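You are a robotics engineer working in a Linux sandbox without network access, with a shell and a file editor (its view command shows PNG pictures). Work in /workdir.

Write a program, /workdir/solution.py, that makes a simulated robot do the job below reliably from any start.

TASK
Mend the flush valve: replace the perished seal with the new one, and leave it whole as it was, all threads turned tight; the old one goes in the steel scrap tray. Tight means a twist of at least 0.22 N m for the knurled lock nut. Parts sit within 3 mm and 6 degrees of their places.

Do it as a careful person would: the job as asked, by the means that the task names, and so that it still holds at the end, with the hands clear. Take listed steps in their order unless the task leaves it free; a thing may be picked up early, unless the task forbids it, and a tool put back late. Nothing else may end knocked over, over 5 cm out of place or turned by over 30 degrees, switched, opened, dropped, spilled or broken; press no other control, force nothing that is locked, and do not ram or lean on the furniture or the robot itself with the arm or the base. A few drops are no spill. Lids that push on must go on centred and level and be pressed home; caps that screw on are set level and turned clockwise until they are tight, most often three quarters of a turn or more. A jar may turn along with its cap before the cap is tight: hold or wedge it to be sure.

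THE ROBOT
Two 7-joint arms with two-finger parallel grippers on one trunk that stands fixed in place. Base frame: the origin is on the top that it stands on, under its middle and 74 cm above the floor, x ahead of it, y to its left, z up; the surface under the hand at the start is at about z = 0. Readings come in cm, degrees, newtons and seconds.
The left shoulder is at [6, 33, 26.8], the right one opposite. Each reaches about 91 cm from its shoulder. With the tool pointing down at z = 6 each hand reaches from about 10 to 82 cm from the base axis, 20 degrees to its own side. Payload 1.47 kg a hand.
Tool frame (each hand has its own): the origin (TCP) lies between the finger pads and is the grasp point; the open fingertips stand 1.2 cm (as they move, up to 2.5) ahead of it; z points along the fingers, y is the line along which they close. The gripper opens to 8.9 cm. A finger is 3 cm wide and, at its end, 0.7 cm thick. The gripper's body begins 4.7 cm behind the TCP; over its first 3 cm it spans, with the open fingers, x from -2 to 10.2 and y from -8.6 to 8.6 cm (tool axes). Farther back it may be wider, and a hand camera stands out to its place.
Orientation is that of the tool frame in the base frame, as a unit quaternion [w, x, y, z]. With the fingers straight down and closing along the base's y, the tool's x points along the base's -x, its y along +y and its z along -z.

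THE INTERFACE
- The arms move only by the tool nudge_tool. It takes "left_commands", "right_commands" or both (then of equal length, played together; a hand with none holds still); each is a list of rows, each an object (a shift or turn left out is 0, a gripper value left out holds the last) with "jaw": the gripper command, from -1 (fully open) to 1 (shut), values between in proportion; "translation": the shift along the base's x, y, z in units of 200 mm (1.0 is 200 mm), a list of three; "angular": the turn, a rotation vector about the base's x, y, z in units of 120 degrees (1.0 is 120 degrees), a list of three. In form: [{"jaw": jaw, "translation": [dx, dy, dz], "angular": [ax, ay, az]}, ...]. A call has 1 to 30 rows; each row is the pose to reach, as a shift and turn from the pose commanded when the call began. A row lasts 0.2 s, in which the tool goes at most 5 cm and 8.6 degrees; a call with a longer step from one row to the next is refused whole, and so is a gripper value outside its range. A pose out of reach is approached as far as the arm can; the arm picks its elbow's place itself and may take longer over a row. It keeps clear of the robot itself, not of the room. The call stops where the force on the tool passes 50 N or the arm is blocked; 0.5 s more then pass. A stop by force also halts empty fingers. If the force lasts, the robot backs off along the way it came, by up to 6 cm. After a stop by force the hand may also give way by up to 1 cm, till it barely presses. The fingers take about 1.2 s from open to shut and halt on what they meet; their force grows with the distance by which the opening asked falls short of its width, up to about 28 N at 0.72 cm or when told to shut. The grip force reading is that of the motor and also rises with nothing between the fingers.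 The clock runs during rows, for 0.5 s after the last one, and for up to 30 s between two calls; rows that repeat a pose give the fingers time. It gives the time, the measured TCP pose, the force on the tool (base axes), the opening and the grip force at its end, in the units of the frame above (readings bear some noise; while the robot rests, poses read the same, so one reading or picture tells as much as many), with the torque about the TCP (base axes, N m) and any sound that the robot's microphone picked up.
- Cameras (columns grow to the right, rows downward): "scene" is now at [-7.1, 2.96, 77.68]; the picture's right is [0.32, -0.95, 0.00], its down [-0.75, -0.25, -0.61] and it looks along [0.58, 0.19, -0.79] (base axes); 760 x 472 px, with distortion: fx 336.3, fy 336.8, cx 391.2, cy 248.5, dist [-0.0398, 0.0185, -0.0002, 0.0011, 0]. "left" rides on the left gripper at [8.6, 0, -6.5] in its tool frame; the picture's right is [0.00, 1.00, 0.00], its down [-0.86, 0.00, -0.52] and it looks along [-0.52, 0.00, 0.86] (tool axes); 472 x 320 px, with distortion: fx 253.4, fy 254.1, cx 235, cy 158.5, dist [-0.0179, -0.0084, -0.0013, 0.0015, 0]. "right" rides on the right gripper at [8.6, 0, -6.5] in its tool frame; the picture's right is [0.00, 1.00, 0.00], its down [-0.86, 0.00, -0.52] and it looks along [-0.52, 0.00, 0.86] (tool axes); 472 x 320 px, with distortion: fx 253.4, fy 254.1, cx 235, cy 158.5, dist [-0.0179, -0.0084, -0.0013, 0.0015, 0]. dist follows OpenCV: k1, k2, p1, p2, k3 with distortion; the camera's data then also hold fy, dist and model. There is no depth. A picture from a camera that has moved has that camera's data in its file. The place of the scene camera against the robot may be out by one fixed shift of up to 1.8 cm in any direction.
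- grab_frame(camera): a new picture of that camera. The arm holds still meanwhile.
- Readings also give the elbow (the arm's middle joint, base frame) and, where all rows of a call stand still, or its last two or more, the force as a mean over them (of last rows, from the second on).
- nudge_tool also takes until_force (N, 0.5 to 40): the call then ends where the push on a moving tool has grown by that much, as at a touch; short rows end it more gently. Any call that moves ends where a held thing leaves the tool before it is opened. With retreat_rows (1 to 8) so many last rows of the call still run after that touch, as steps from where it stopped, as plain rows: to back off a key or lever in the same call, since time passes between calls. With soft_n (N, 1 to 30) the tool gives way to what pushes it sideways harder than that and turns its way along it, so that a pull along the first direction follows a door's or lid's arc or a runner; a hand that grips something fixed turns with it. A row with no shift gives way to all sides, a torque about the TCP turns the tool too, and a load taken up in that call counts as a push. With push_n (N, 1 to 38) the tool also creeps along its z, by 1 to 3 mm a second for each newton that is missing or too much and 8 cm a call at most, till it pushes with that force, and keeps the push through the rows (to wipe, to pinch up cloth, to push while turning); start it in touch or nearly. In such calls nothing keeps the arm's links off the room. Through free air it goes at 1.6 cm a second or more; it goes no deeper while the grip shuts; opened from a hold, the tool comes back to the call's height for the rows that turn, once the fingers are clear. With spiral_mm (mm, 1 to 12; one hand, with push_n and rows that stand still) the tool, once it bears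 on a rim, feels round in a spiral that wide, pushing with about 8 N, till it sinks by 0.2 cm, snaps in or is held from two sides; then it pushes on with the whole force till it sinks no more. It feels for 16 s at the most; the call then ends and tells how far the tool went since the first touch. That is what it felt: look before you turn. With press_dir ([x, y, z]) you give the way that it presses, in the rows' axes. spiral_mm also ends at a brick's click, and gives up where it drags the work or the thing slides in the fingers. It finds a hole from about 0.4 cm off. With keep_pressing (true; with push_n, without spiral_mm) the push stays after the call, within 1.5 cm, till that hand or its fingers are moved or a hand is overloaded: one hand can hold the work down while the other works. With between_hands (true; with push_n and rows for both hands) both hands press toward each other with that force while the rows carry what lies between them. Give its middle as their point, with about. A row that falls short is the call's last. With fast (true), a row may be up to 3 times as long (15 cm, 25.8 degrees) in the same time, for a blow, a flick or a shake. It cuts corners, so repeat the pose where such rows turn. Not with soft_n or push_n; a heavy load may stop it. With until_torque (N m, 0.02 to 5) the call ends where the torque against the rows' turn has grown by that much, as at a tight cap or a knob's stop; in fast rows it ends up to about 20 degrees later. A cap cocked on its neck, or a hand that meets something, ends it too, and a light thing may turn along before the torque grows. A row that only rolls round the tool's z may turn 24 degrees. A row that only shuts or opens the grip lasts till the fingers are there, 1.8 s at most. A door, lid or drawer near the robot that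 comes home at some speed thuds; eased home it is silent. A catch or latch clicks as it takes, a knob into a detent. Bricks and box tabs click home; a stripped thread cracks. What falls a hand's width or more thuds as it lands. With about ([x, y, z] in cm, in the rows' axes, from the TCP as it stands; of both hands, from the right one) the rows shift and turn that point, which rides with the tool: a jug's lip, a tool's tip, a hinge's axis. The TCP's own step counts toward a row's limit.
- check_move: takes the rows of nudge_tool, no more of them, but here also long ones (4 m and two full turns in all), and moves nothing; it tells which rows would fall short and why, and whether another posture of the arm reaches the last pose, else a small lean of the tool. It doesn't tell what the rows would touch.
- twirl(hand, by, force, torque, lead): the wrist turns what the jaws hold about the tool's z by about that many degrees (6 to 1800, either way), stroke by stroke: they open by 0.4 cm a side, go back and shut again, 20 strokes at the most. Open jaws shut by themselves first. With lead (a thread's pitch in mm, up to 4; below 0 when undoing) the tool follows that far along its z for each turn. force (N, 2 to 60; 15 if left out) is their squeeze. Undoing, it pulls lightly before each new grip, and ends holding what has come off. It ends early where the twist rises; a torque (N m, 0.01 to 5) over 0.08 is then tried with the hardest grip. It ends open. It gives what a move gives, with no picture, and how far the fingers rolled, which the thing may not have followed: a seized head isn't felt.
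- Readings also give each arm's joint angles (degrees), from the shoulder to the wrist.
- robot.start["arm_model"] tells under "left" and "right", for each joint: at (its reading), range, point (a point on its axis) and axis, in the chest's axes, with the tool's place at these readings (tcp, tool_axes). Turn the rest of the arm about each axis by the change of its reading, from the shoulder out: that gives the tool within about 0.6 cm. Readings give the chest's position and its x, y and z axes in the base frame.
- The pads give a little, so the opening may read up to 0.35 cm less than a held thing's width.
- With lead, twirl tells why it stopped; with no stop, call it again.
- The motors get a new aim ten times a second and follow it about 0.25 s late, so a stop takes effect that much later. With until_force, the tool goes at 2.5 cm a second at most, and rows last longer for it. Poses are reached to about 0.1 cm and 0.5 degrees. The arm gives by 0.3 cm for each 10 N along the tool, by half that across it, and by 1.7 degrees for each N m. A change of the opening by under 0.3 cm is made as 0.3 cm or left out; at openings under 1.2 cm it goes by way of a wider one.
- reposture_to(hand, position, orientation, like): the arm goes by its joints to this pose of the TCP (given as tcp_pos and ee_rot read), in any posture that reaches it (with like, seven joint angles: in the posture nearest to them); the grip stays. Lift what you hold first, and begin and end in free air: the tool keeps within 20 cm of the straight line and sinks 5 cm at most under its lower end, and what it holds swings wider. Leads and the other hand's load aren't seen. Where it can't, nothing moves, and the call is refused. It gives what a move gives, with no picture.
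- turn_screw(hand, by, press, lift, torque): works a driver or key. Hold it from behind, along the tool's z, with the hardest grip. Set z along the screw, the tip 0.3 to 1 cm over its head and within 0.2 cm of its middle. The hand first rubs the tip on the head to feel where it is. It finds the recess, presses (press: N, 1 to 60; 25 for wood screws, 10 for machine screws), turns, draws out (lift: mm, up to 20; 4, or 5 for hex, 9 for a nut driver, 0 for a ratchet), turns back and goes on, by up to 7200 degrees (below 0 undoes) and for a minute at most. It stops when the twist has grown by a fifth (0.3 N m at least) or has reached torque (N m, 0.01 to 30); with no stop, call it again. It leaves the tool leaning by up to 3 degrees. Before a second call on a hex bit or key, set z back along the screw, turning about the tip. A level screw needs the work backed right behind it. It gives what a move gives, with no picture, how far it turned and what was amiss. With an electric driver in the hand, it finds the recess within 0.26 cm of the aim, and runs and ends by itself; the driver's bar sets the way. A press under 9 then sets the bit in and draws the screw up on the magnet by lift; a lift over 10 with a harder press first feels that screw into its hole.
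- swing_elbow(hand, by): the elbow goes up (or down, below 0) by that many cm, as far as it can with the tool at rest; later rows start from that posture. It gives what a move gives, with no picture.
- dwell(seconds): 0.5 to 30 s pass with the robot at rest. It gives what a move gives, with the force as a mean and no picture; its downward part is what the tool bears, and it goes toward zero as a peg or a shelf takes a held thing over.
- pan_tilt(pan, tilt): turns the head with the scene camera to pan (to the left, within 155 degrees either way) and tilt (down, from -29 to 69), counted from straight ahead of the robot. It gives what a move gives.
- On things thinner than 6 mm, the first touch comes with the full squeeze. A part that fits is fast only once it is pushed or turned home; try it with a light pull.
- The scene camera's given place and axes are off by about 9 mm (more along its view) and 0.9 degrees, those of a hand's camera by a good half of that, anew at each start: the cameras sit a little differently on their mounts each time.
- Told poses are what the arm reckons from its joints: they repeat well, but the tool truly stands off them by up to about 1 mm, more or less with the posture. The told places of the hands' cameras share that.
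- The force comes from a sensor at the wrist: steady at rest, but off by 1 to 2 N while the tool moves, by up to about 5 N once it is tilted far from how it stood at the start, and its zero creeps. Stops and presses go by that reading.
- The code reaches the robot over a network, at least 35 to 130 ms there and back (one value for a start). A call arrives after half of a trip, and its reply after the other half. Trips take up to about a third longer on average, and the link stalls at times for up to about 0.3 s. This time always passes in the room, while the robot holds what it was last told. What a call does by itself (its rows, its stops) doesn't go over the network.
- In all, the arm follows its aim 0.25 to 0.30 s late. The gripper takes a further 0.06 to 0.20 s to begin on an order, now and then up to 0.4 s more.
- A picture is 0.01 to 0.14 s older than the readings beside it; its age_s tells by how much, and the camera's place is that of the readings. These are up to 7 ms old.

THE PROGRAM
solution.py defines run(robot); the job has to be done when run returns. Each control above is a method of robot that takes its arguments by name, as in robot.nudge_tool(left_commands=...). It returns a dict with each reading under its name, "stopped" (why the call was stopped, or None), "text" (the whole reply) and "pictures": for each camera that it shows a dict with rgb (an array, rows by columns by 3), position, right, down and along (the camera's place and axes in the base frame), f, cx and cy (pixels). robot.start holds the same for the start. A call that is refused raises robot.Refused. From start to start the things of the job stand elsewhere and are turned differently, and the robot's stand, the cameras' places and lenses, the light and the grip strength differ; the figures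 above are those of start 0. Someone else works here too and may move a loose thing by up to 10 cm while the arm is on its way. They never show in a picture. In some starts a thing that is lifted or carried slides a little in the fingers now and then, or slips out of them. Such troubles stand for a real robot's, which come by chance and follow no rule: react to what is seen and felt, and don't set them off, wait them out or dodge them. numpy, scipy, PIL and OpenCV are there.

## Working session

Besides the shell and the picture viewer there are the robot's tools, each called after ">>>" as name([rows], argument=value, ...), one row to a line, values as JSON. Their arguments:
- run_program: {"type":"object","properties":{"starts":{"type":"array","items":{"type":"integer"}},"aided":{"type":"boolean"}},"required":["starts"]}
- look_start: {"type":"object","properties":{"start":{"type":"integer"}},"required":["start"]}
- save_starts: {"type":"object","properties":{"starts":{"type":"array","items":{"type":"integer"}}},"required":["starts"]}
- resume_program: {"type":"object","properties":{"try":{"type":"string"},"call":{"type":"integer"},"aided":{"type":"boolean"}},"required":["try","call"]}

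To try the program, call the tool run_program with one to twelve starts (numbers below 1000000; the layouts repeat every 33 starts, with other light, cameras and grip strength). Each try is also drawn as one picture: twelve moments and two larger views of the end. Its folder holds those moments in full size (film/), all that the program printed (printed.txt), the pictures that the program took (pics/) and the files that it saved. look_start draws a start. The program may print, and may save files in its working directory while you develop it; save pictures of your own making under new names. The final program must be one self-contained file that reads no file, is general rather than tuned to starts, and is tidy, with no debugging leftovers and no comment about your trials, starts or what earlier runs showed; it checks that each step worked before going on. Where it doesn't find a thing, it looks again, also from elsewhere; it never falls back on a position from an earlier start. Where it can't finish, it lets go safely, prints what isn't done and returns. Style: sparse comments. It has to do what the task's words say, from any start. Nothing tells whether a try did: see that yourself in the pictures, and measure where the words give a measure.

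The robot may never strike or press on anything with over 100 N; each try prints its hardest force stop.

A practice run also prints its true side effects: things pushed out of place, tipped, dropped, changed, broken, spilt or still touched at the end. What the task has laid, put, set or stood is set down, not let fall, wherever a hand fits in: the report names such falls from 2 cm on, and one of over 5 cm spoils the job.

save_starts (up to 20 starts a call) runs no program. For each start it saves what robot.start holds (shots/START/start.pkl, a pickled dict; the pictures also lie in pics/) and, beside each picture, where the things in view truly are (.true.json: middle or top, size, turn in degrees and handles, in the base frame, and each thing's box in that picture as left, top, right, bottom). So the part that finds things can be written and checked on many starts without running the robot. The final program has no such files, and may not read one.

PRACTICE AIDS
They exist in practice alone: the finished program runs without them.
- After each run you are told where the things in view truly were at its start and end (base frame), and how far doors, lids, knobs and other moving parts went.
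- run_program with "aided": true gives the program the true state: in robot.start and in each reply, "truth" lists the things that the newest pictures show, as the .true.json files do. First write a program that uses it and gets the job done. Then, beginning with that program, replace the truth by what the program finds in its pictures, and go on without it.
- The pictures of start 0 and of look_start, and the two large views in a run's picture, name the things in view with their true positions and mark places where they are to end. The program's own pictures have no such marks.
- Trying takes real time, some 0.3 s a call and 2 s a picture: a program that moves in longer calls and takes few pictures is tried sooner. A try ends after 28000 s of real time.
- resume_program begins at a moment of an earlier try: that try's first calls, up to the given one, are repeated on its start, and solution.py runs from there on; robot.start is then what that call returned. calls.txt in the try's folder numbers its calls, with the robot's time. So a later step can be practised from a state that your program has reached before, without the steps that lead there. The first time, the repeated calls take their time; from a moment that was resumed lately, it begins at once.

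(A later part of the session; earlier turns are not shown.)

```bash
cd /workdir && wc -l src/*.py && cat dev/build.sh && cat src/a_*.py src/b_*.py
```

```text
   85 src/a_geom.py
  115 src/b_arm.py
  344 src/c_vision.py
  148 src/d_room.py
  281 src/e_rig.py
  155 src/f_survey.py
  134 src/g_seek.py
  621 src/h_job.py
 1883 total
#!/bin/bash
cd /workdir; cat src/[a-z]_*.py "$@" > solution.py; python3 -m py_compile solution.py && wc -l solution.py
"""Replaces the seal of a flush valve: strips the valve, swaps the seal, rebuilds it and tightens the nut."""
import contextlib
import itertools

import cv2
import numpy as np
from scipy import ndimage, optimize
from scipy.sparse import csgraph
from scipy.spatial.transform import Rotation

# Lengths are in cm, angles in degrees, forces in N.
UP = np.array([0.0, 0.0, 1.0])
HANDS = ("left", "right")


class Failed(Exception):
    pass


class Setback(Failed):
    """A failure after which the part in hand or in work is taken afresh."""


def turn(vector):
    return Rotation.from_rotvec(vector, degrees=True).as_matrix()


def turn_between(r0, r1):
    return Rotation.from_matrix(r1 @ np.swapaxes(r0, -1, -2)).as_rotvec(degrees=True)


def from_quat(q):
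    return Rotation.from_quat([q[1], q[2], q[3], q[0]]).as_matrix()


def to_quat(r):
    x, y, z, w = Rotation.from_matrix(r).as_quat()
    return [float(w), float(x), float(y), float(z)]


def hand_axes(azimuth, pitch=90.0):
    """Fingers point toward azimuth and down by pitch; the camera trails behind and under them."""
    a, p = np.radians(np.broadcast_arrays(azimuth, pitch))
    z = np.stack([np.cos(a) * np.cos(p), np.sin(a) * np.cos(p), -np.sin(p)], -1)
    x = -np.stack([np.cos(a) * np.sin(p), np.sin(a) * np.sin(p), np.cos(p)], -1)
    return np.stack([x, np.cross(z, x), z], -1)


def heading(azimuth):
    a = np.radians(azimuth)
    return np.stack([np.cos(a), np.sin(a), 0 * a], -1)


def azimuth_of(r):
    return float(np.degrees(np.arctan2(-r[0, 1], r[1, 1])))


def wrap(angle):
    return (angle + 180.0) % 360.0 - 180.0


def at(xy, z):
    return np.array([xy[0], xy[1], z], float)


def norm(v):
    return np.linalg.norm(v, axis=-1)


def best_of(scored):
    return max(scored, key=lambda entry: entry[0])


def poses_at(places, z=0.0, lean=(0.0, 0.0)):
    """A round part's pose is a point and a lean, which is a turn about a level axis."""
    places = np.asarray(places)[..., :2]
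    return np.concatenate([places, np.broadcast_to([z, *lean], places.shape[:-1] + (3,))], -1)


def lean_axes(poses):
    return turn(poses[..., [3, 4, 4]] * [1, 1, 0])


def posed(poses, points):
    return poses[..., None, :3] + points @ np.swapaxes(lean_axes(poses), -1, -2)


# Link number, then x, y, z from the shoulder with the right arm straight up, then radius.
LINKS = np.array([
    (0, 0, 0, -26, 6.5), (0, -8, 0, -24, 2.5), (0, 0, 0, -18, 5), (1, 0, 0, -9, 5), (1, 0, -1, 0, 5.8),
    (2, 0, 8, 0, 5.5), (2, 0, 8, 7, 5), (2, 0, 4, 12, 5), (2, 0, 0, 16, 5), (3, 0, 0, 22, 5), (3, 5.2, 1, 29.3, 5.5),
    (4, 5.2, -8, 29.3, 5.5), (4, -2.5, -8, 32, 5), (4, -2.5, -2, 36, 5), (4, -2.5, 0, 42, 4.6), (5, -2.5, 0, 48, 4.6),
    (5, -2.5, -4, 55, 4.6), (5, -2.5, -6, 63.5, 4.6), (6, -2.5, 0, 63.5, 4.6), (6, -10.1, 0, 62, 4.8),
    (6, -10.1, 0, 69, 4.6)], float)
MAST = np.array([(0, 0, 2, 5.5), (4.5, 0, 9, 3.2), (-1, 0, 9, 3.6), (-8, 0, 9, 4)]
                + [(1.8 - 0.245 * z, 0, z, 2.2) for z in range(13, 72, 3)], float)
FINGER_CORNER = 1.5


def tip_ahead(opening):
    return np.sqrt(5.5 ** 2 - (opening / 2 - 0.9) ** 2) - 3.0


def finger_depth(opening, pitch):
    return tip_ahead(opening) * np.sin(np.radians(pitch)) + FINGER_CORNER * abs(np.cos(np.radians(pitch)))


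def hand_spheres(opening):
    """The hand in its tool frame; the last four spheres are the fingers."""
    half, tip = opening / 2, tip_ahead(opening)
    body = [(0, 0, -13, 4.3), (8.9, 0, -7.8, 2.0), (5.5, 0, -10.5, 1.5), (-4.2, 0, -9.6, 2.4), (0, 0, -6.5, 2.2)]
    sides = [(2.5, -8.5, 3.2), (3.2 + 0.55 * half, -4.5, 2.2), (half + 1.8, tip - 4.2, 1.7), (half + 0.4, tip - 1.4, 1.6)]
    return np.array(body + [(0, s * y, z, r) for y, z, r in sides for s in (-1, 1)], float)


def finger_hulls(opening):
    half, tip = opening / 2 - 0.15, tip_ahead(opening) + 0.2
    profile = [(half, tip), (half + 1.4, tip), (half, -3.5), (half + 3.0, tip - 3.2), (half + 6.5, -3.5)]
    return [np.array([(x, side * y, z) for y, z in profile for x in (-1.7, 1.7)]) for side in (-1, 1)]


class Kinematics:
    """One arm as a chain of turns about the axes of its straight-up posture."""

    def __init__(self, start, hand):
        model = start["arm_model"][hand]
        chest, origin = np.array(start["chest axes"]).T, np.array(start["chest position"])
        points = np.array(model["point"]) @ chest.T + origin
        axes = np.array(model["axis"]) @ chest.T
        axes /= norm(axes)[:, None]
        tcp, tool = chest @ model["tcp"] + origin, chest @ np.array(model["tool_axes"]).T
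        for i in range(6, -1, -1):
            r = turn(-model["at"][i] * axes[i])
            points[i + 1:] = (points[i + 1:] - points[i]) @ r.T + points[i]
            axes[i + 1:] = axes[i + 1:] @ r.T
            tcp, tool = r @ (tcp - points[i]) + points[i], r @ tool
        self.points, self.axes, self.tcp = points, axes, tcp
        self.tool = Rotation.from_matrix(tool).as_matrix()
        self.low, self.high = np.array(model["range"]).T
        self.shoulder, self.side = points[0], float(np.sign(axes[0, 2]))
        self.cross = np.array([np.cross(np.eye(3), a) for a in axes])

    def frames(self, q):
        angle = np.radians(q)[..., None, None]
        steps = np.eye(3) + np.sin(angle) * self.cross + (1 - np.cos(angle)) * (self.cross @ self.cross)
        shifts = self.points - (steps @ self.points[:, :, None])[..., 0]
        rs = np.empty(q.shape[:-1] + (8, 3, 3))
        ts = np.zeros(q.shape[:-1] + (8, 3))
        rs[..., 0, :, :] = np.eye(3)
        for i in range(7):
            r = rs[..., i, :, :]
            rs[..., i + 1, :, :] = r @ steps[..., i, :, :]
            ts[..., i + 1, :] = ts[..., i, :] + (r @ shifts[..., i, :, None])[..., 0]
        return rs, ts

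    def pose(self, q):
        rs, ts = self.frames(np.asarray(q, float))
        return rs[..., 7, :, :] @ self.tcp + ts[..., 7, :], rs[..., 7, :, :] @ self.tool

    def levers(self, q):
        """TCP, tool axes, and for each joint how its turn shifts and turns the tool."""
        rs, ts = self.frames(q)
        tcp = rs[:, 7] @ self.tcp + ts[:, 7]
        axes = (rs[:, :7] @ self.axes[:, :, None])[..., 0]
        points = (rs[:, :7] @ self.points[:, :, None])[..., 0] + ts[:, :7]
        return tcp, rs[:, 7] @ self.tool, np.cross(axes, tcp[:, None] - points), axes

    def give(self, q):
        """How far the downward hand yields for each newton on it: the joints' share and its own."""
        shifts = self.levers(q[None])[2][0]
        return 1.24e-5 * shifts.T @ shifts + np.diag([0.017, 0.017, 0.026])

    def solve(self, q, p, r, rounds=25, swivel=None):
        """Damped least squares from postures q to poses (p, r); swivel is the third joint's wanted angle."""
        q = np.array(q, float)
        for k in range(rounds + 1):
            tcp, tool, shifts, axes = self.levers(q)
            error = np.hstack([(p - tcp) / 30, np.radians(turn_between(tool, r))])
            if k == rounds or (swivel is None and np.abs(error).max() < 1e-3):
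                return q, norm(error) < 5e-3
            jac = np.concatenate([shifts / 30, axes], -1).transpose(0, 2, 1)
            if swivel is not None:
                jac = np.concatenate([jac, np.broadcast_to(np.eye(7)[2], (len(q), 1, 7))], 1)
                error = np.hstack([error, np.radians(swivel - q[:, 2])[:, None]])
            gram = jac @ jac.transpose(0, 2, 1) + 1e-3 * np.eye(jac.shape[1])
            step = (jac.transpose(0, 2, 1) @ np.linalg.solve(gram, error[..., None]))[..., 0]
            step *= np.minimum(1, 0.5 / (np.abs(step).max(1, keepdims=True) + 1e-9))
            q += np.degrees(step)
            q[:, :6] = np.clip(q[:, :6], self.low[:6], self.high[:6])

    def spheres(self, q, opening):
        """Spheres (x, y, z, radius) that cover the arm's links and then the hand."""
        rs, ts = self.frames(np.asarray(q, float))
        link = LINKS[:, 0].astype(int)
        local = np.vstack([self.shoulder + LINKS[:, 1:4] * [1, self.side, 1],
                           self.tcp + hand_spheres(opening)[:, :3] @ self.tool.T])
        link = np.concatenate([link, np.full(len(local) - len(link), 7)])
        centres = (rs[..., link, :, :] @ local[:, :, None])[..., 0] + ts[..., link, :]
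        radii = np.concatenate([LINKS[:, 4], hand_spheres(opening)[:, 3]])
        return np.concatenate([centres, np.broadcast_to(radii[:, None], centres.shape[:-1] + (1,))], -1)
```

```bash
cd /workdir && cat src/c_*.py src/d_*.py
```

```text
# Parts as stacked cylinders (radius, bottom, top, colour), at their heights in the whole valve.
BASE = [(4.65, 0.0, 1.2, "grey"), (2.1, 1.2, 3.2, None), (0.42, 3.2, 16.1, None)]
OLD_SEAL = [(2.35, 3.2, 3.7, "grey")]
NEW_SEAL = [(2.35, 3.2, 3.7, "red")]
TUBE = [(2.2, 3.7, 4.2, None), (2.15, 4.2, 7.8, "blue"), (1.2, 7.8, 12.7, "pale")]
HOUSING = [(2.9, 1.2, 5.5, None), (2.9, 5.5, 13.35, "pale"), (1.3, 13.35, 14.4, "pale")]
NUT = [(1.67, 14.4, 16.0, "dark")]
TRAY = (6.5, 5.5, 2.8)
ROD_TOP, PEG_SEAT, BOARD_TOP, TRAY_FLOOR = 16.1, 2.0, 0.8, 0.4


def standing(shape, z=0.0):
    drop = min(c[1] for c in shape) - z
    return [(r, z0 - drop, z1 - drop, colour) for r, z0, z1, colour in shape]


def cast(shape, eye, rays, shrink=0.0):
    """Distance (in ray lengths) to the first cylinder hit, and that cylinder's index or -1."""
    a = rays[..., 0] ** 2 + rays[..., 1] ** 2 + 1e-9
    b = (eye[..., 0] * rays[..., 0] + eye[..., 1] * rays[..., 1]) / a
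    c = b * b - (eye[..., 0] ** 2 + eye[..., 1] ** 2) / a
    rise = np.where(np.abs(rays[..., 2]) < 1e-6, 1e-6, rays[..., 2])
    nearest, index = np.full(a.shape, np.inf), np.full(a.shape, -1)
    for i, (r, z0, z1, _) in enumerate(shape):
        half = np.sqrt(np.maximum(c + (r - shrink) ** 2 / a, 0))
        t0, t1 = (z0 + shrink - eye[..., 2]) / rise, (z1 - shrink - eye[..., 2]) / rise
        enter = np.maximum(-b - half, np.minimum(t0, t1))
        hit = (enter < np.minimum(-b + half, np.maximum(t0, t1))) & (enter < nearest)
        nearest, index = np.where(hit, enter, nearest), np.where(hit, i, index)
    return nearest, index


def ring(radius, z, count):
    a = (np.arange(count) + 0.5) * 2 * np.pi / count
    return np.column_stack([radius * np.cos(a), radius * np.sin(a), np.full(count, z)])


def hulls_of(shape):
    return [np.vstack([ring(r + 0.25, z0 - 0.2, 12), ring(r + 0.25, z1 + 0.2, 12)]) for r, z0, z1, _ in shape]


def grid_around(centre, reach, step):
    line = np.arange(-round(reach / step), round(reach / step) + 1) * step
    shifts = np.stack(np.meshgrid(line, line), -1).reshape(-1, 2)
    return np.asarray(centre)[:2] + shifts[norm(shifts) <= reach + 1e-6]


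class Palette:
    """A camera's colours, scaled so that grey things have yellowness 0 and the table top has 1."""

    def __init__(self):
        self.samples = np.zeros((0, 3))
        self.grey, self.wood = np.array([5.0, 0.0]), np.array([35.0, 0.08])
        self.tint, self.level = np.array([0.0, 0.0, 0.7]), 130.0

    def learn(self, image):
        if len(self.samples) > 40000:
            return
        pixels = image[3::6, 3::6].reshape(-1, 3)
        r, g, b = pixels.T
        usable = (g > 40) & (pixels.max(1) < 245) & (np.abs(r - g - 0.7 * (g - b)) < 22) & (g - b > -0.25 * g)
        self.samples = np.vstack([self.samples, pixels[usable]])
        r, g, b = self.samples.T
        terms, yellow = np.column_stack([np.ones(len(g)), g]), g - b
        if len(g) < 300:
            return
        grey, wood = (np.array([v, 0.0]) for v in np.percentile(yellow, [20, 97]))
        for width in (25, 20, 12, 8, 6):
            is_wood = yellow > terms @ (grey + wood) / 2
            near = np.abs(yellow - np.where(is_wood, terms @ wood, terms @ grey)) < width
            if min((near & is_wood).sum(), (near & ~is_wood).sum()) < 60:
                return
            grey, wood = (self.fit_line(g[near & side], yellow[near & side]) for side in (~is_wood, is_wood))
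        level = np.median(g[near & is_wood])
        if (wood - grey) @ [1, level] > 17:
            self.grey, self.wood, self.level = grey, wood, level
            self.tint = np.linalg.lstsq(np.column_stack([terms, yellow])[near], (r - g)[near], rcond=None)[0]

    @staticmethod
    def fit_line(x, y):
        slope = np.cov(x, y)[0, 1] / (x.var() + 150)
        return np.array([y.mean() - slope * x.mean(), slope])

    def classes(self, image):
        r, g, b = np.moveaxis(image, -1, 0)
        grey = self.grey[0] + self.grey[1] * g
        gap = np.maximum(self.wood[0] + self.wood[1] * g - grey, 15)
        yellow = (g - b - grey) / gap
        red = (r - g - self.tint[0] - self.tint[1] * g - self.tint[2] * (g - b)) / gap
        wood = (yellow > 0.62) & (red < 0.25)
        light = g / (np.median(g[wood]) if wood.mean() > 0.03 else self.level)
        plain = (np.abs(red) < 0.45) & (yellow > -0.75) & (yellow < 0.72)
        return {"wood": wood & (light > 0.25), "warm": (yellow > 0.36) & (red < 0.3) & (light > 0.25),
                "red": (red > 0.8) & (yellow > -0.3), "blue": yellow < -0.6,
                "dark": plain & (light < np.where(yellow < 0.1, 0.85, 0.55)), "grey": plain & (yellow < 0.5),
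                "pale": plain & (light > 0.5), "steel": (np.abs(red) < 0.45) & (yellow > -0.95) & (yellow < 0.3)}


class View:
    """A picture with its camera model; mount holds the camera's measured shift and turn on its bracket."""

    def __init__(self, picture, palette, mount, spheres=(), hulls=()):
        self.picture, self.mount = picture, mount
        self.told = np.array([picture["right"], picture["down"], picture["along"]], float)
        self.image = cv2.GaussianBlur(picture["rgb"].astype(np.float32), (0, 0), 0.8)
        palette.learn(self.image)
        self.classes = palette.classes(self.image)
        self.robot = np.full(self.image.shape[:2], 1e4, np.float32)
        self.backdrop = np.zeros(self.image.shape[:2], np.uint8)
        eye = self.eye()
        for *centre, radius in sorted(map(tuple, spheres), key=lambda s: -norm(s[:3] - eye)):
            ray = centre - eye
            u = np.cross(ray, [0.1, 0.2, 1.0])
            v = np.cross(ray, u)
            self.cover(self.robot, centre + ring(radius, 0, 12)[:, :2] @ [u / norm(u), v / norm(v)], norm(ray))
        for corners in hulls:
            self.cover(self.robot, corners, 0.0)

    def cover(self, mask, points, value):
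        uv = self.project(points)
        uv = uv[uv[:, 0] > -1e4]
        if len(uv) > 2:
            cv2.fillConvexPoly(mask, cv2.convexHull(uv.astype(np.int32)), float(value))

    def expect(self, things):
        for thing in things:
            for corners in hulls_of(thing.shape):
                self.cover(self.backdrop, at(thing.place, 0) + corners, 1)

    def eye(self, mount=None):
        return self.picture["position"] + (self.mount if mount is None else mount)[:3] @ self.told

    def project(self, points, mount=None):
        mount, pic = self.mount if mount is None else mount, self.picture
        local = (points - self.eye(mount)) @ (turn(mount[3:]) @ self.told).T
        depth = np.maximum(local[..., 2], 1e-3)
        x, y = local[..., 0] / depth, local[..., 1] / depth
        k1, k2, p1, p2, k3 = pic.get("dist", np.zeros(5))
        r2 = np.minimum(x * x + y * y, 4.0)
        gain = 1 + r2 * (k1 + r2 * (k2 + r2 * k3))
        uv = np.stack([pic["f"] * (x * gain + 2 * p1 * x * y + p2 * (r2 + 2 * x * x)) + pic["cx"],
                       pic.get("fy", pic["f"]) * (y * gain + 2 * p2 * x * y + p1 * (r2 + 2 * y * y)) + pic["cy"]], -1)
        uv[r2 >= 4.0] = -1e4
        return uv

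    def pixels(self, points):
        """Index of each point's pixel, and whether the point is in the picture and not behind the robot."""
        u, v = np.moveaxis(np.rint(self.project(points)).astype(int), -1, 0)
        rows, columns = self.robot.shape
        index = v.clip(0, rows - 1), u.clip(0, columns - 1)
        inside = (u == index[1]) & (v == index[0])
        return index, inside & (self.robot[index] > norm(points - self.eye()))

    def on_table(self, points):
        eye = self.eye()
        return eye + (points - eye) * eye[2] / (eye[2] - points[..., 2:])

    @staticmethod
    def colour_score(groups, seen):
        score, count = 0.0, 0
        for member, hits in groups:
            counted = member & seen
            total = member.sum(-1)
            doubt = 0.25 * (total - counted.sum(-1))
            share = ((hits * counted).sum(-1) + 0.3 * doubt) / (counted.sum(-1) + doubt + 1e-6)
            score, count = score + np.log(share + 0.02) * (total > 2), count + (total > 2)
        return np.exp(score / np.maximum(count, 1))

    def find(self, shape, poses):
        """Score from 0 to 1 for the shape in each pose, by its colours and the table around it."""
        eye, scores = self.eye(), np.zeros(len(poses))
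        if not len(poses):
            return scores
        r, z0, z1, key = max((c for c in shape if c[3] and c[0] > 1.5), key=lambda c: c[2])
        own, robot, backdrop = self.classes[key], self.robot < 1e4, self.backdrop > 0
        unsure = own & (robot | backdrop)
        clear = backdrop | self.classes["wood" if key == "pale" else "warm"]
        index, seen = self.pixels(posed(poses, ring(0.7 * r, (z0 + z1) / 2, 8)))
        chosen = np.flatnonzero((own[index] & seen).sum(1) >= 3)
        if len(chosen):
            halo = posed(poses[chosen], ring(max(c[0] for c in shape) + 1.5, shape[0][1], 8))
            chosen = chosen[clear[self.pixels(halo)[0]].sum(1) >= 2]
        if not len(chosen):
            return scores
        margin = max(0.8, 3.5 * np.median(norm(poses[chosen, :3] - eye)) / self.picture["f"])
        pattern = []
        for r, z0, z1, colour in shape:
            if colour:
                pattern += [ring(0.55 * r, z1, 8), ring(0.8 * r, z1, 16), ring(r + margin, z0, 16), ring(r + 2, z0, 12)]
                pattern += [ring(k, h, 10) for h in np.arange(z1, z0, -2.0) for k in (0.7 * r, r + margin)]
                pattern += [ring(0.7 * r, z1 + margin, 8), ring(0.7 * r, z0 - margin, 8)]
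        pattern = np.vstack(pattern)
        for part in np.array_split(chosen, len(chosen) // 2000 + 1):
            origin = (eye - poses[part, :3])[:, None] @ lean_axes(poses[part])
            label = cast(shape, origin, pattern - origin)[1]
            outside = cast(shape, origin, pattern - origin, -0.6 * margin)[1] < 0
            index, seen = self.pixels(posed(poses[part], pattern))
            seen &= ~(outside & (unsure | robot)[index])
            groups = [(np.isin(label, [i for i, c in enumerate(shape) if c[3] == colour]),
                       self.classes[colour][index] * (1 - 0.3 * unsure[index]))
                      for colour in {c[3] for c in shape if c[3]}]
            scores[part] = self.colour_score(groups + [(outside, clear[index])], seen)
        return scores

    def find_tray(self, places, room):
        """Best score, middle and turn of the steel tray among the places."""
        a, b, height = TRAY
        bases = np.column_stack([places, np.full(len(places), height)])
        index, seen = self.pixels(bases[:, None] + ring(3.5, 0, 8))
        halo = self.pixels(bases[:, None] + ring(11, 0, 12))[0]
        steel, table = self.classes["steel"], self.classes["warm"]
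        bases = bases[((steel[index] & seen).sum(1) >= 6) & (table[halo].sum(1) >= 4)]
        if not len(bases):
            return 0.0, None, 0.0
        square = ring(1, 0, 40)
        square /= np.abs(square).max(1, keepdims=True)
        yaws, scores = np.arange(0, 180, 10), []
        for yaw in yaws:
            inner, rim, outer = (square * [a + m, b + m, 0] @ turn(yaw * UP).T for m in (-3.0, -0.7, 0.9))
            facing = ((self.eye() - bases[:, None] - outer) * outer).sum(-1) > 0
            points = np.concatenate([bases[:, None] + np.vstack([inner[::2], rim]),
                                     bases[:, None] + outer - height * facing[..., None] * UP], 1)
            outside = np.broadcast_to(np.arange(100) >= 60, points.shape[:2])
            index, seen = self.pixels(points)
            seen &= ~outside | (room.beyond(self.on_table(points)) < -2.5)
            scores.append(self.colour_score([(~outside, steel[index]), (outside, table[index])], seen))
        scores = np.array(scores)
        best = scores.max(0)
        top = best.argmax()
        plateau = (best > best[top] - 0.02) & (norm(bases - bases[top]) < 3)
        return best[top] ** 2, bases[plateau, :2].mean(0), float(yaws[scores[:, top].argmax()])

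    def outline(self, shape, pose):
        """Visible rims and flanks of the shape, as points in its own axes with their normals in the picture."""
        eye = (self.eye() - pose[:3]) @ lean_axes(pose)
        points, tangents = [], []
        for r, z0, z1, colour in shape:
            for z in (z0, z1):
                if not any(c[0] == r and z in c[1:3] and c[1:3] != (z0, z1) for c in shape):
                    points.append(ring(r, z, 16 + int(16 * r)))
                    tangents.append(np.cross(UP, points[-1]) / r)
            for side in (-1, 1):
                a = np.arctan2(eye[1], eye[0]) + side * np.arccos(min(1, r / norm(eye[:2])))
                points.append(np.array([at([r * np.cos(a), r * np.sin(a)], z) for z in np.arange(z0 + 0.2, z1, 0.4)]))
                tangents.append(np.tile(UP, (len(points[-1]), 1)))
        points, tangents = np.vstack(points), np.vstack(tangents)
        keep = (cast(shape, eye, points - eye, 0.02)[0] > 1) & self.pixels(posed(pose, points))[1]
        points, tangents = points[keep], tangents[keep]
        along = self.project(posed(pose, points + 0.05 * tangents)) - self.project(posed(pose, points))
        return points, along[:, ::-1] * [1, -1] / (norm(along)[:, None] + 1e-9)

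    def contrast(self, uv, normals):
        if not uv.size:
            return np.zeros(uv.shape[:-1])
        ahead, behind = (cv2.remap(self.image, (uv + k * normals).astype(np.float32), None, cv2.INTER_LINEAR,
                                   borderMode=cv2.BORDER_REPLICATE) for k in (0.8, -0.8))
        step = ahead - behind
        mean = step.mean(-1, keepdims=True)
        return norm(mean + 2.5 * (step - mean)) / ((ahead + behind).mean(-1) / 2 + 60)

    def sharpness(self, shape, poses):
        """Score from 0 to 1 for how well the outline lies on edges, at poses close to each other."""
        points, normals = self.outline(shape, poses[len(poses) // 2])
        contrast = self.contrast(self.project(posed(poses, points)), normals)
        return np.tanh(contrast / 0.15).sum(1) / max(len(points), 20)

    def snap(self, shape, pose, reach):
        trials = poses_at(grid_around(pose, reach, 0.08), pose[2], pose[3:])
        return trials[self.sharpness(shape, trials).argmax()]

    def edges(self, shape, pose, reach):
        """Outline points with the nearest strong edge of each, and a weight."""
        points, normals = self.outline(shape, pose)
        uv, shifts = self.project(posed(pose, points)), np.arange(-reach, reach + 0.01, 0.2)
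        contrast = self.contrast(uv[:, None] + shifts[:, None] * normals[:, None], normals[:, None])
        peak = (contrast * (1 - 0.3 * (shifts / reach) ** 2)).argmax(1)
        weight = np.tanh(contrast.max(1) / 0.12) * (peak > 0) * (peak < len(shifts) - 1)
        return points, uv + shifts[peak, None] * normals, normals, weight


def peaks(poses, scores, least, count):
    found = []
    while len(found) < count and len(poses) and scores.max() > least:
        found.append(poses[scores.argmax()])
        scores = scores * (norm((poses - found[-1]) * [1, 1, 1, 0.05, 0.05]) > 3.5)
    return found


def likeness(views, shape, poses):
    scores = np.ones(len(poses))
    for view in views:
        scores[scores > 0] *= view.find(shape, poses[scores > 0]) ** (1 / len(views))
    return scores


def fit_colours(views, shape, pose, random):
    spread = np.diag([1.0, 1.0, 1.0, 200.0, 200.0])
    for count in range(6):
        poses = random.multivariate_normal(pose, spread, 250)
        best = poses[np.argsort(-likeness(views, shape, poses))[:25]]
        pose, spread = best.mean(0), 0.3 * spread + np.cov(best.T)
    return pose


def fit_edges(views, shape, pose, free, reaches, guesses=None):
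    """Fits the outline to one camera's views; free picks what may change among the pose's and the mount's numbers."""
    mount = views[0].mount
    values = np.concatenate([pose, mount])
    for reach in reaches:
        found = [v.edges(shape, guess, reach) for v, guess in zip(views, guesses or [pose] * len(views))]

        def misfit(x):
            values[free] = x
            gaps = np.concatenate([w * ((v.project(posed(values[:5], points), values[5:]) - uv) * normals).sum(1)
                                   for v, (points, uv, normals, w) in zip(views, found)])
            return np.concatenate([gaps / (1 + gaps ** 2 / 0.5) ** 0.25, 3.0 * values[5:], 0.01 * (values[:5] - pose)])

        values[free] = optimize.least_squares(misfit, values[free], max_nfev=20, x_scale="jac").x
        pose, mount[:], guesses = values[:5].copy(), values[5:], None
    return pose, float(np.mean([v.sharpness(shape, pose[None]) for v in views]))


def matches(view, shape, poses, count):
    """(colour score, sharpness, pose) for the likeliest of the poses, each drawn onto the edges near it."""
    found = []
    for pose in peaks(poses, view.find(shape, poses), 0.6, count):
        free = [0, 1, 3, 4] if pose[3:].any() else [0, 1]
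        pose, sharpness = fit_edges([view], shape, view.snap(shape, pose, 1.2), free, (3, 2))
        found.append((view.find(shape, pose[None])[0], sharpness, pose))
    return found


def calibrate(views, shape, place):
    """Fits the camera's mount and the shape's place; tries several beginnings, since rims lie close together."""
    mount, fits = views[0].mount, []
    for down in (0.0, -0.6, 0.6):
        mount[:] = 0, down, 0, 0, 0, 0
        guesses = [v.snap(shape, poses_at(place), 1.8) for v in views]
        pose, score = fit_edges(views, shape, poses_at(place), [0, 1, 5, 6, 7, 8, 9, 10], (6, 4, 2.5, 2, 1.5), guesses)
        fits.append((score, pose[:2], mount.copy()))
    score, place, mount[:] = best_of(fits)
    return place, score


class Thing:
    def __init__(self, name, shape, place=None):
        self.name, self.shape, self.place = name, shape, place
        self.just_found = False

    @property
    def top(self):
        return max(c[2] for c in self.shape)

    @property
    def bottom(self):
        return min(c[1] for c in self.shape)

    @property
    def radius(self):
        return max(c[0] for c in self.shape)

    def gap(self, spheres):
        """Room between the spheres and the thing, leaving out its flat foot."""
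        out, gaps = norm(spheres[..., :2] - self.place), np.full(spheres.shape[:-1], 100.0)
        for r, _, z1, _ in self.shape:
            if z1 > 1.3:
                gaps = np.minimum(gaps, np.hypot(np.maximum(out - r, 0), np.maximum(spheres[..., 2] - z1, 0)))
        return gaps - spheres[..., 3]


class Part(Thing):
    """A piece of the valve; the pads take it at the height middle, with the hand at one of the pitches."""

    def __init__(self, name, seated, width, middle, pitches):
        super().__init__(name, standing(seated))
        self.seated, self.seat, self.length = seated, min(c[1] for c in seated), self.top
        self.width, self.middle, self.pitches = width, middle, pitches
        self.thin = self.length < 1
        self.spread = width + (1.3 if self.thin else 2.0)
        self.azimuth = self.azimuth_at_valve = None
        self.facing = np.zeros(3)
        self.guises = [standing(seated, -self.length / 2)]
        self.grasp(pitches[0])

    def grasp(self, pitch, flush=False):
        """Sets the TCP hold above the underside and behind the axis; flush fingers end level with the underside."""
        sine, cosine = np.sin(np.radians(pitch)), np.cos(np.radians(pitch))
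        self.pitch, self.flush = pitch, flush
        self.hold, self.behind = self.middle + 1.25 * sine, 1.25 * cosine
        if flush:
            self.hold = finger_depth(self.width, pitch)
            self.behind = tip_ahead(self.width) * cosine - FINGER_CORNER * np.clip(4 * cosine, -1, 1) * sine

    def in_tool(self, points):
        return (points - [-self.behind, 0, self.hold]) @ hand_axes(0.0, self.pitch)

    def spheres(self):
        rows = [(z, r) for r, z0, z1, _ in standing(self.seated) for z in np.arange(min(z0 + r / 2, z1), z1 + 0.01, 2.5)]
        heights, radii = np.array(rows).T
        return np.column_stack([self.in_tool(heights[:, None] * UP), radii + 0.2])

    def hulls(self):
        return [self.in_tool(corners) for corners in hulls_of(standing(self.seated))]


def disc(radius):
    line = np.arange(-int(radius), int(radius) + 1)
    return np.hypot(*np.meshgrid(line, line)) <= radius


class Room:
    """The table's outline, and a height map of all on it that the hand cameras haven't seen to be bare top."""

    CELL, LAYERS = 1.5, 19

    def __init__(self):
        self.cells = np.stack(np.meshgrid(np.arange(-81, 120, self.CELL), np.arange(-120, 120, self.CELL),
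                                          indexing="ij"), -1)
        self.wood = np.zeros(self.cells.shape[:2], bool)
        self.looked = np.zeros_like(self.wood)
        self.known = np.zeros_like(self.wood)
        self.empty = np.zeros(self.wood.shape + (self.LAYERS,), bool)
        self.centre, self.sides, self.half = np.zeros(2), np.eye(2), np.array([30.0, 45.0])
        self.back, self.distance, self.bare, self.bulky = np.zeros(2), None, None, None

    def floor_points(self, mask):
        return np.column_stack([self.cells[mask], np.zeros(mask.sum())])

    def outline(self, views):
        everywhere, covered = np.ones_like(self.wood), np.zeros_like(self.wood)
        for view in views:
            index, seen = view.pixels(self.floor_points(everywhere))
            self.wood |= (view.classes["wood"][index] & seen).reshape(self.wood.shape)
            covered |= seen.reshape(self.wood.shape)
        labels, count = ndimage.label(ndimage.binary_dilation(ndimage.binary_opening(self.wood, disc(2)), disc(3)))
        near = np.bincount(labels[norm(self.cells) < 45], minlength=count + 1)[1:]
        if not near.any():
            raise Failed("the table top can't be seen")
        top = self.wood & (labels == near.argmax() + 1)
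        centre, size, angle = cv2.minAreaRect(self.cells[top].astype(np.float32))
        self.centre, self.half, self.sides = np.array(centre), np.array(size) / 2, turn(angle * UP)[:2, :2]
        # A wall may stand close behind the long side where the bulky things are kept.
        across = self.sides[:, self.half.argmin()]
        clutter = self.cells[covered & ~self.wood & (self.beyond(self.cells) < -3)]
        self.back = across * np.sign(((clutter - self.centre) @ across).sum())

    def beyond(self, points):
        return (np.abs((points[..., :2] - self.centre) @ self.sides) - self.half).max(-1)

    def carve(self, view, valve):
        todo = (self.beyond(self.cells) < 4) & ~self.empty.all(-1)
        points = self.floor_points(todo)[:, None] + np.arange(self.LAYERS)[:, None] * self.CELL * UP
        index, seen = view.pixels(points)
        rays = view.eye() - points
        seen &= rays[..., 2] > 0.5 * norm(rays)
        wood = cv2.morphologyEx(view.classes["wood"].astype(np.uint8), cv2.MORPH_OPEN, np.ones((5, 5), np.uint8))
        self.empty[todo] |= seen & (wood[index] > 0)
        seen, rays = seen[:, 0], rays[:, 0]
        if valve.place is not None:
            seen &= cast(valve.shape, view.eye() - at(valve.place, 0), -rays, -1.5)[1] < 0
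        self.looked[todo] |= seen & (rays[:, 2] > 0.7 * norm(rays))

    def explain(self, place, radius):
        self.known |= norm(self.cells - place[:2]) < radius

    def unclear(self):
        return (self.beyond(self.cells) < -2) & ~self.empty[..., 0] & ~self.known

    def settle(self):
        unclear = self.unclear()
        cores = ndimage.binary_opening(unclear & self.looked, disc(1.5)) | ndimage.binary_opening(unclear, disc(4))
        solid = unclear & ndimage.binary_dilation(cores, disc(2))
        solid |= ndimage.binary_closing(solid, disc(2)) & ~self.known
        layers = np.where(self.empty.all(-1), 0, self.LAYERS - np.argmin(self.empty[..., ::-1], -1))
        height = layers * (solid | (self.beyond(self.cells) > 12))
        self.distance = self.CELL * (ndimage.distance_transform_edt(
            np.arange(self.LAYERS + 8) >= height[..., None]).astype(np.float32) - 0.5)
        self.bare = self.CELL * ndimage.distance_transform_edt(self.empty[..., 0] & ~solid)
        self.bulky = ndimage.binary_erosion(solid & self.looked, disc(2))

    def is_open(self, places):
        index = np.rint((places - self.cells[0, 0]) / self.CELL).astype(int).clip(0, np.array(self.bulky.shape) - 1)
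        return (self.beyond(places) < 1) & ~self.bulky[tuple(index.T)]

    def gap(self, spheres):
        index = (spheres[..., :3] - at(self.cells[0, 0], self.CELL / 2)) / self.CELL
        above = self.CELL * np.maximum(index[..., 2] - self.distance.shape[2] + 1, 0)
        things = ndimage.map_coordinates(self.distance, np.moveaxis(index, -1, 0), order=1, mode="nearest") + above
        wall = self.half.min() + 11 - (spheres[..., :2] - self.centre) @ self.back
        return np.minimum(things, wall) - spheres[..., 3]
```

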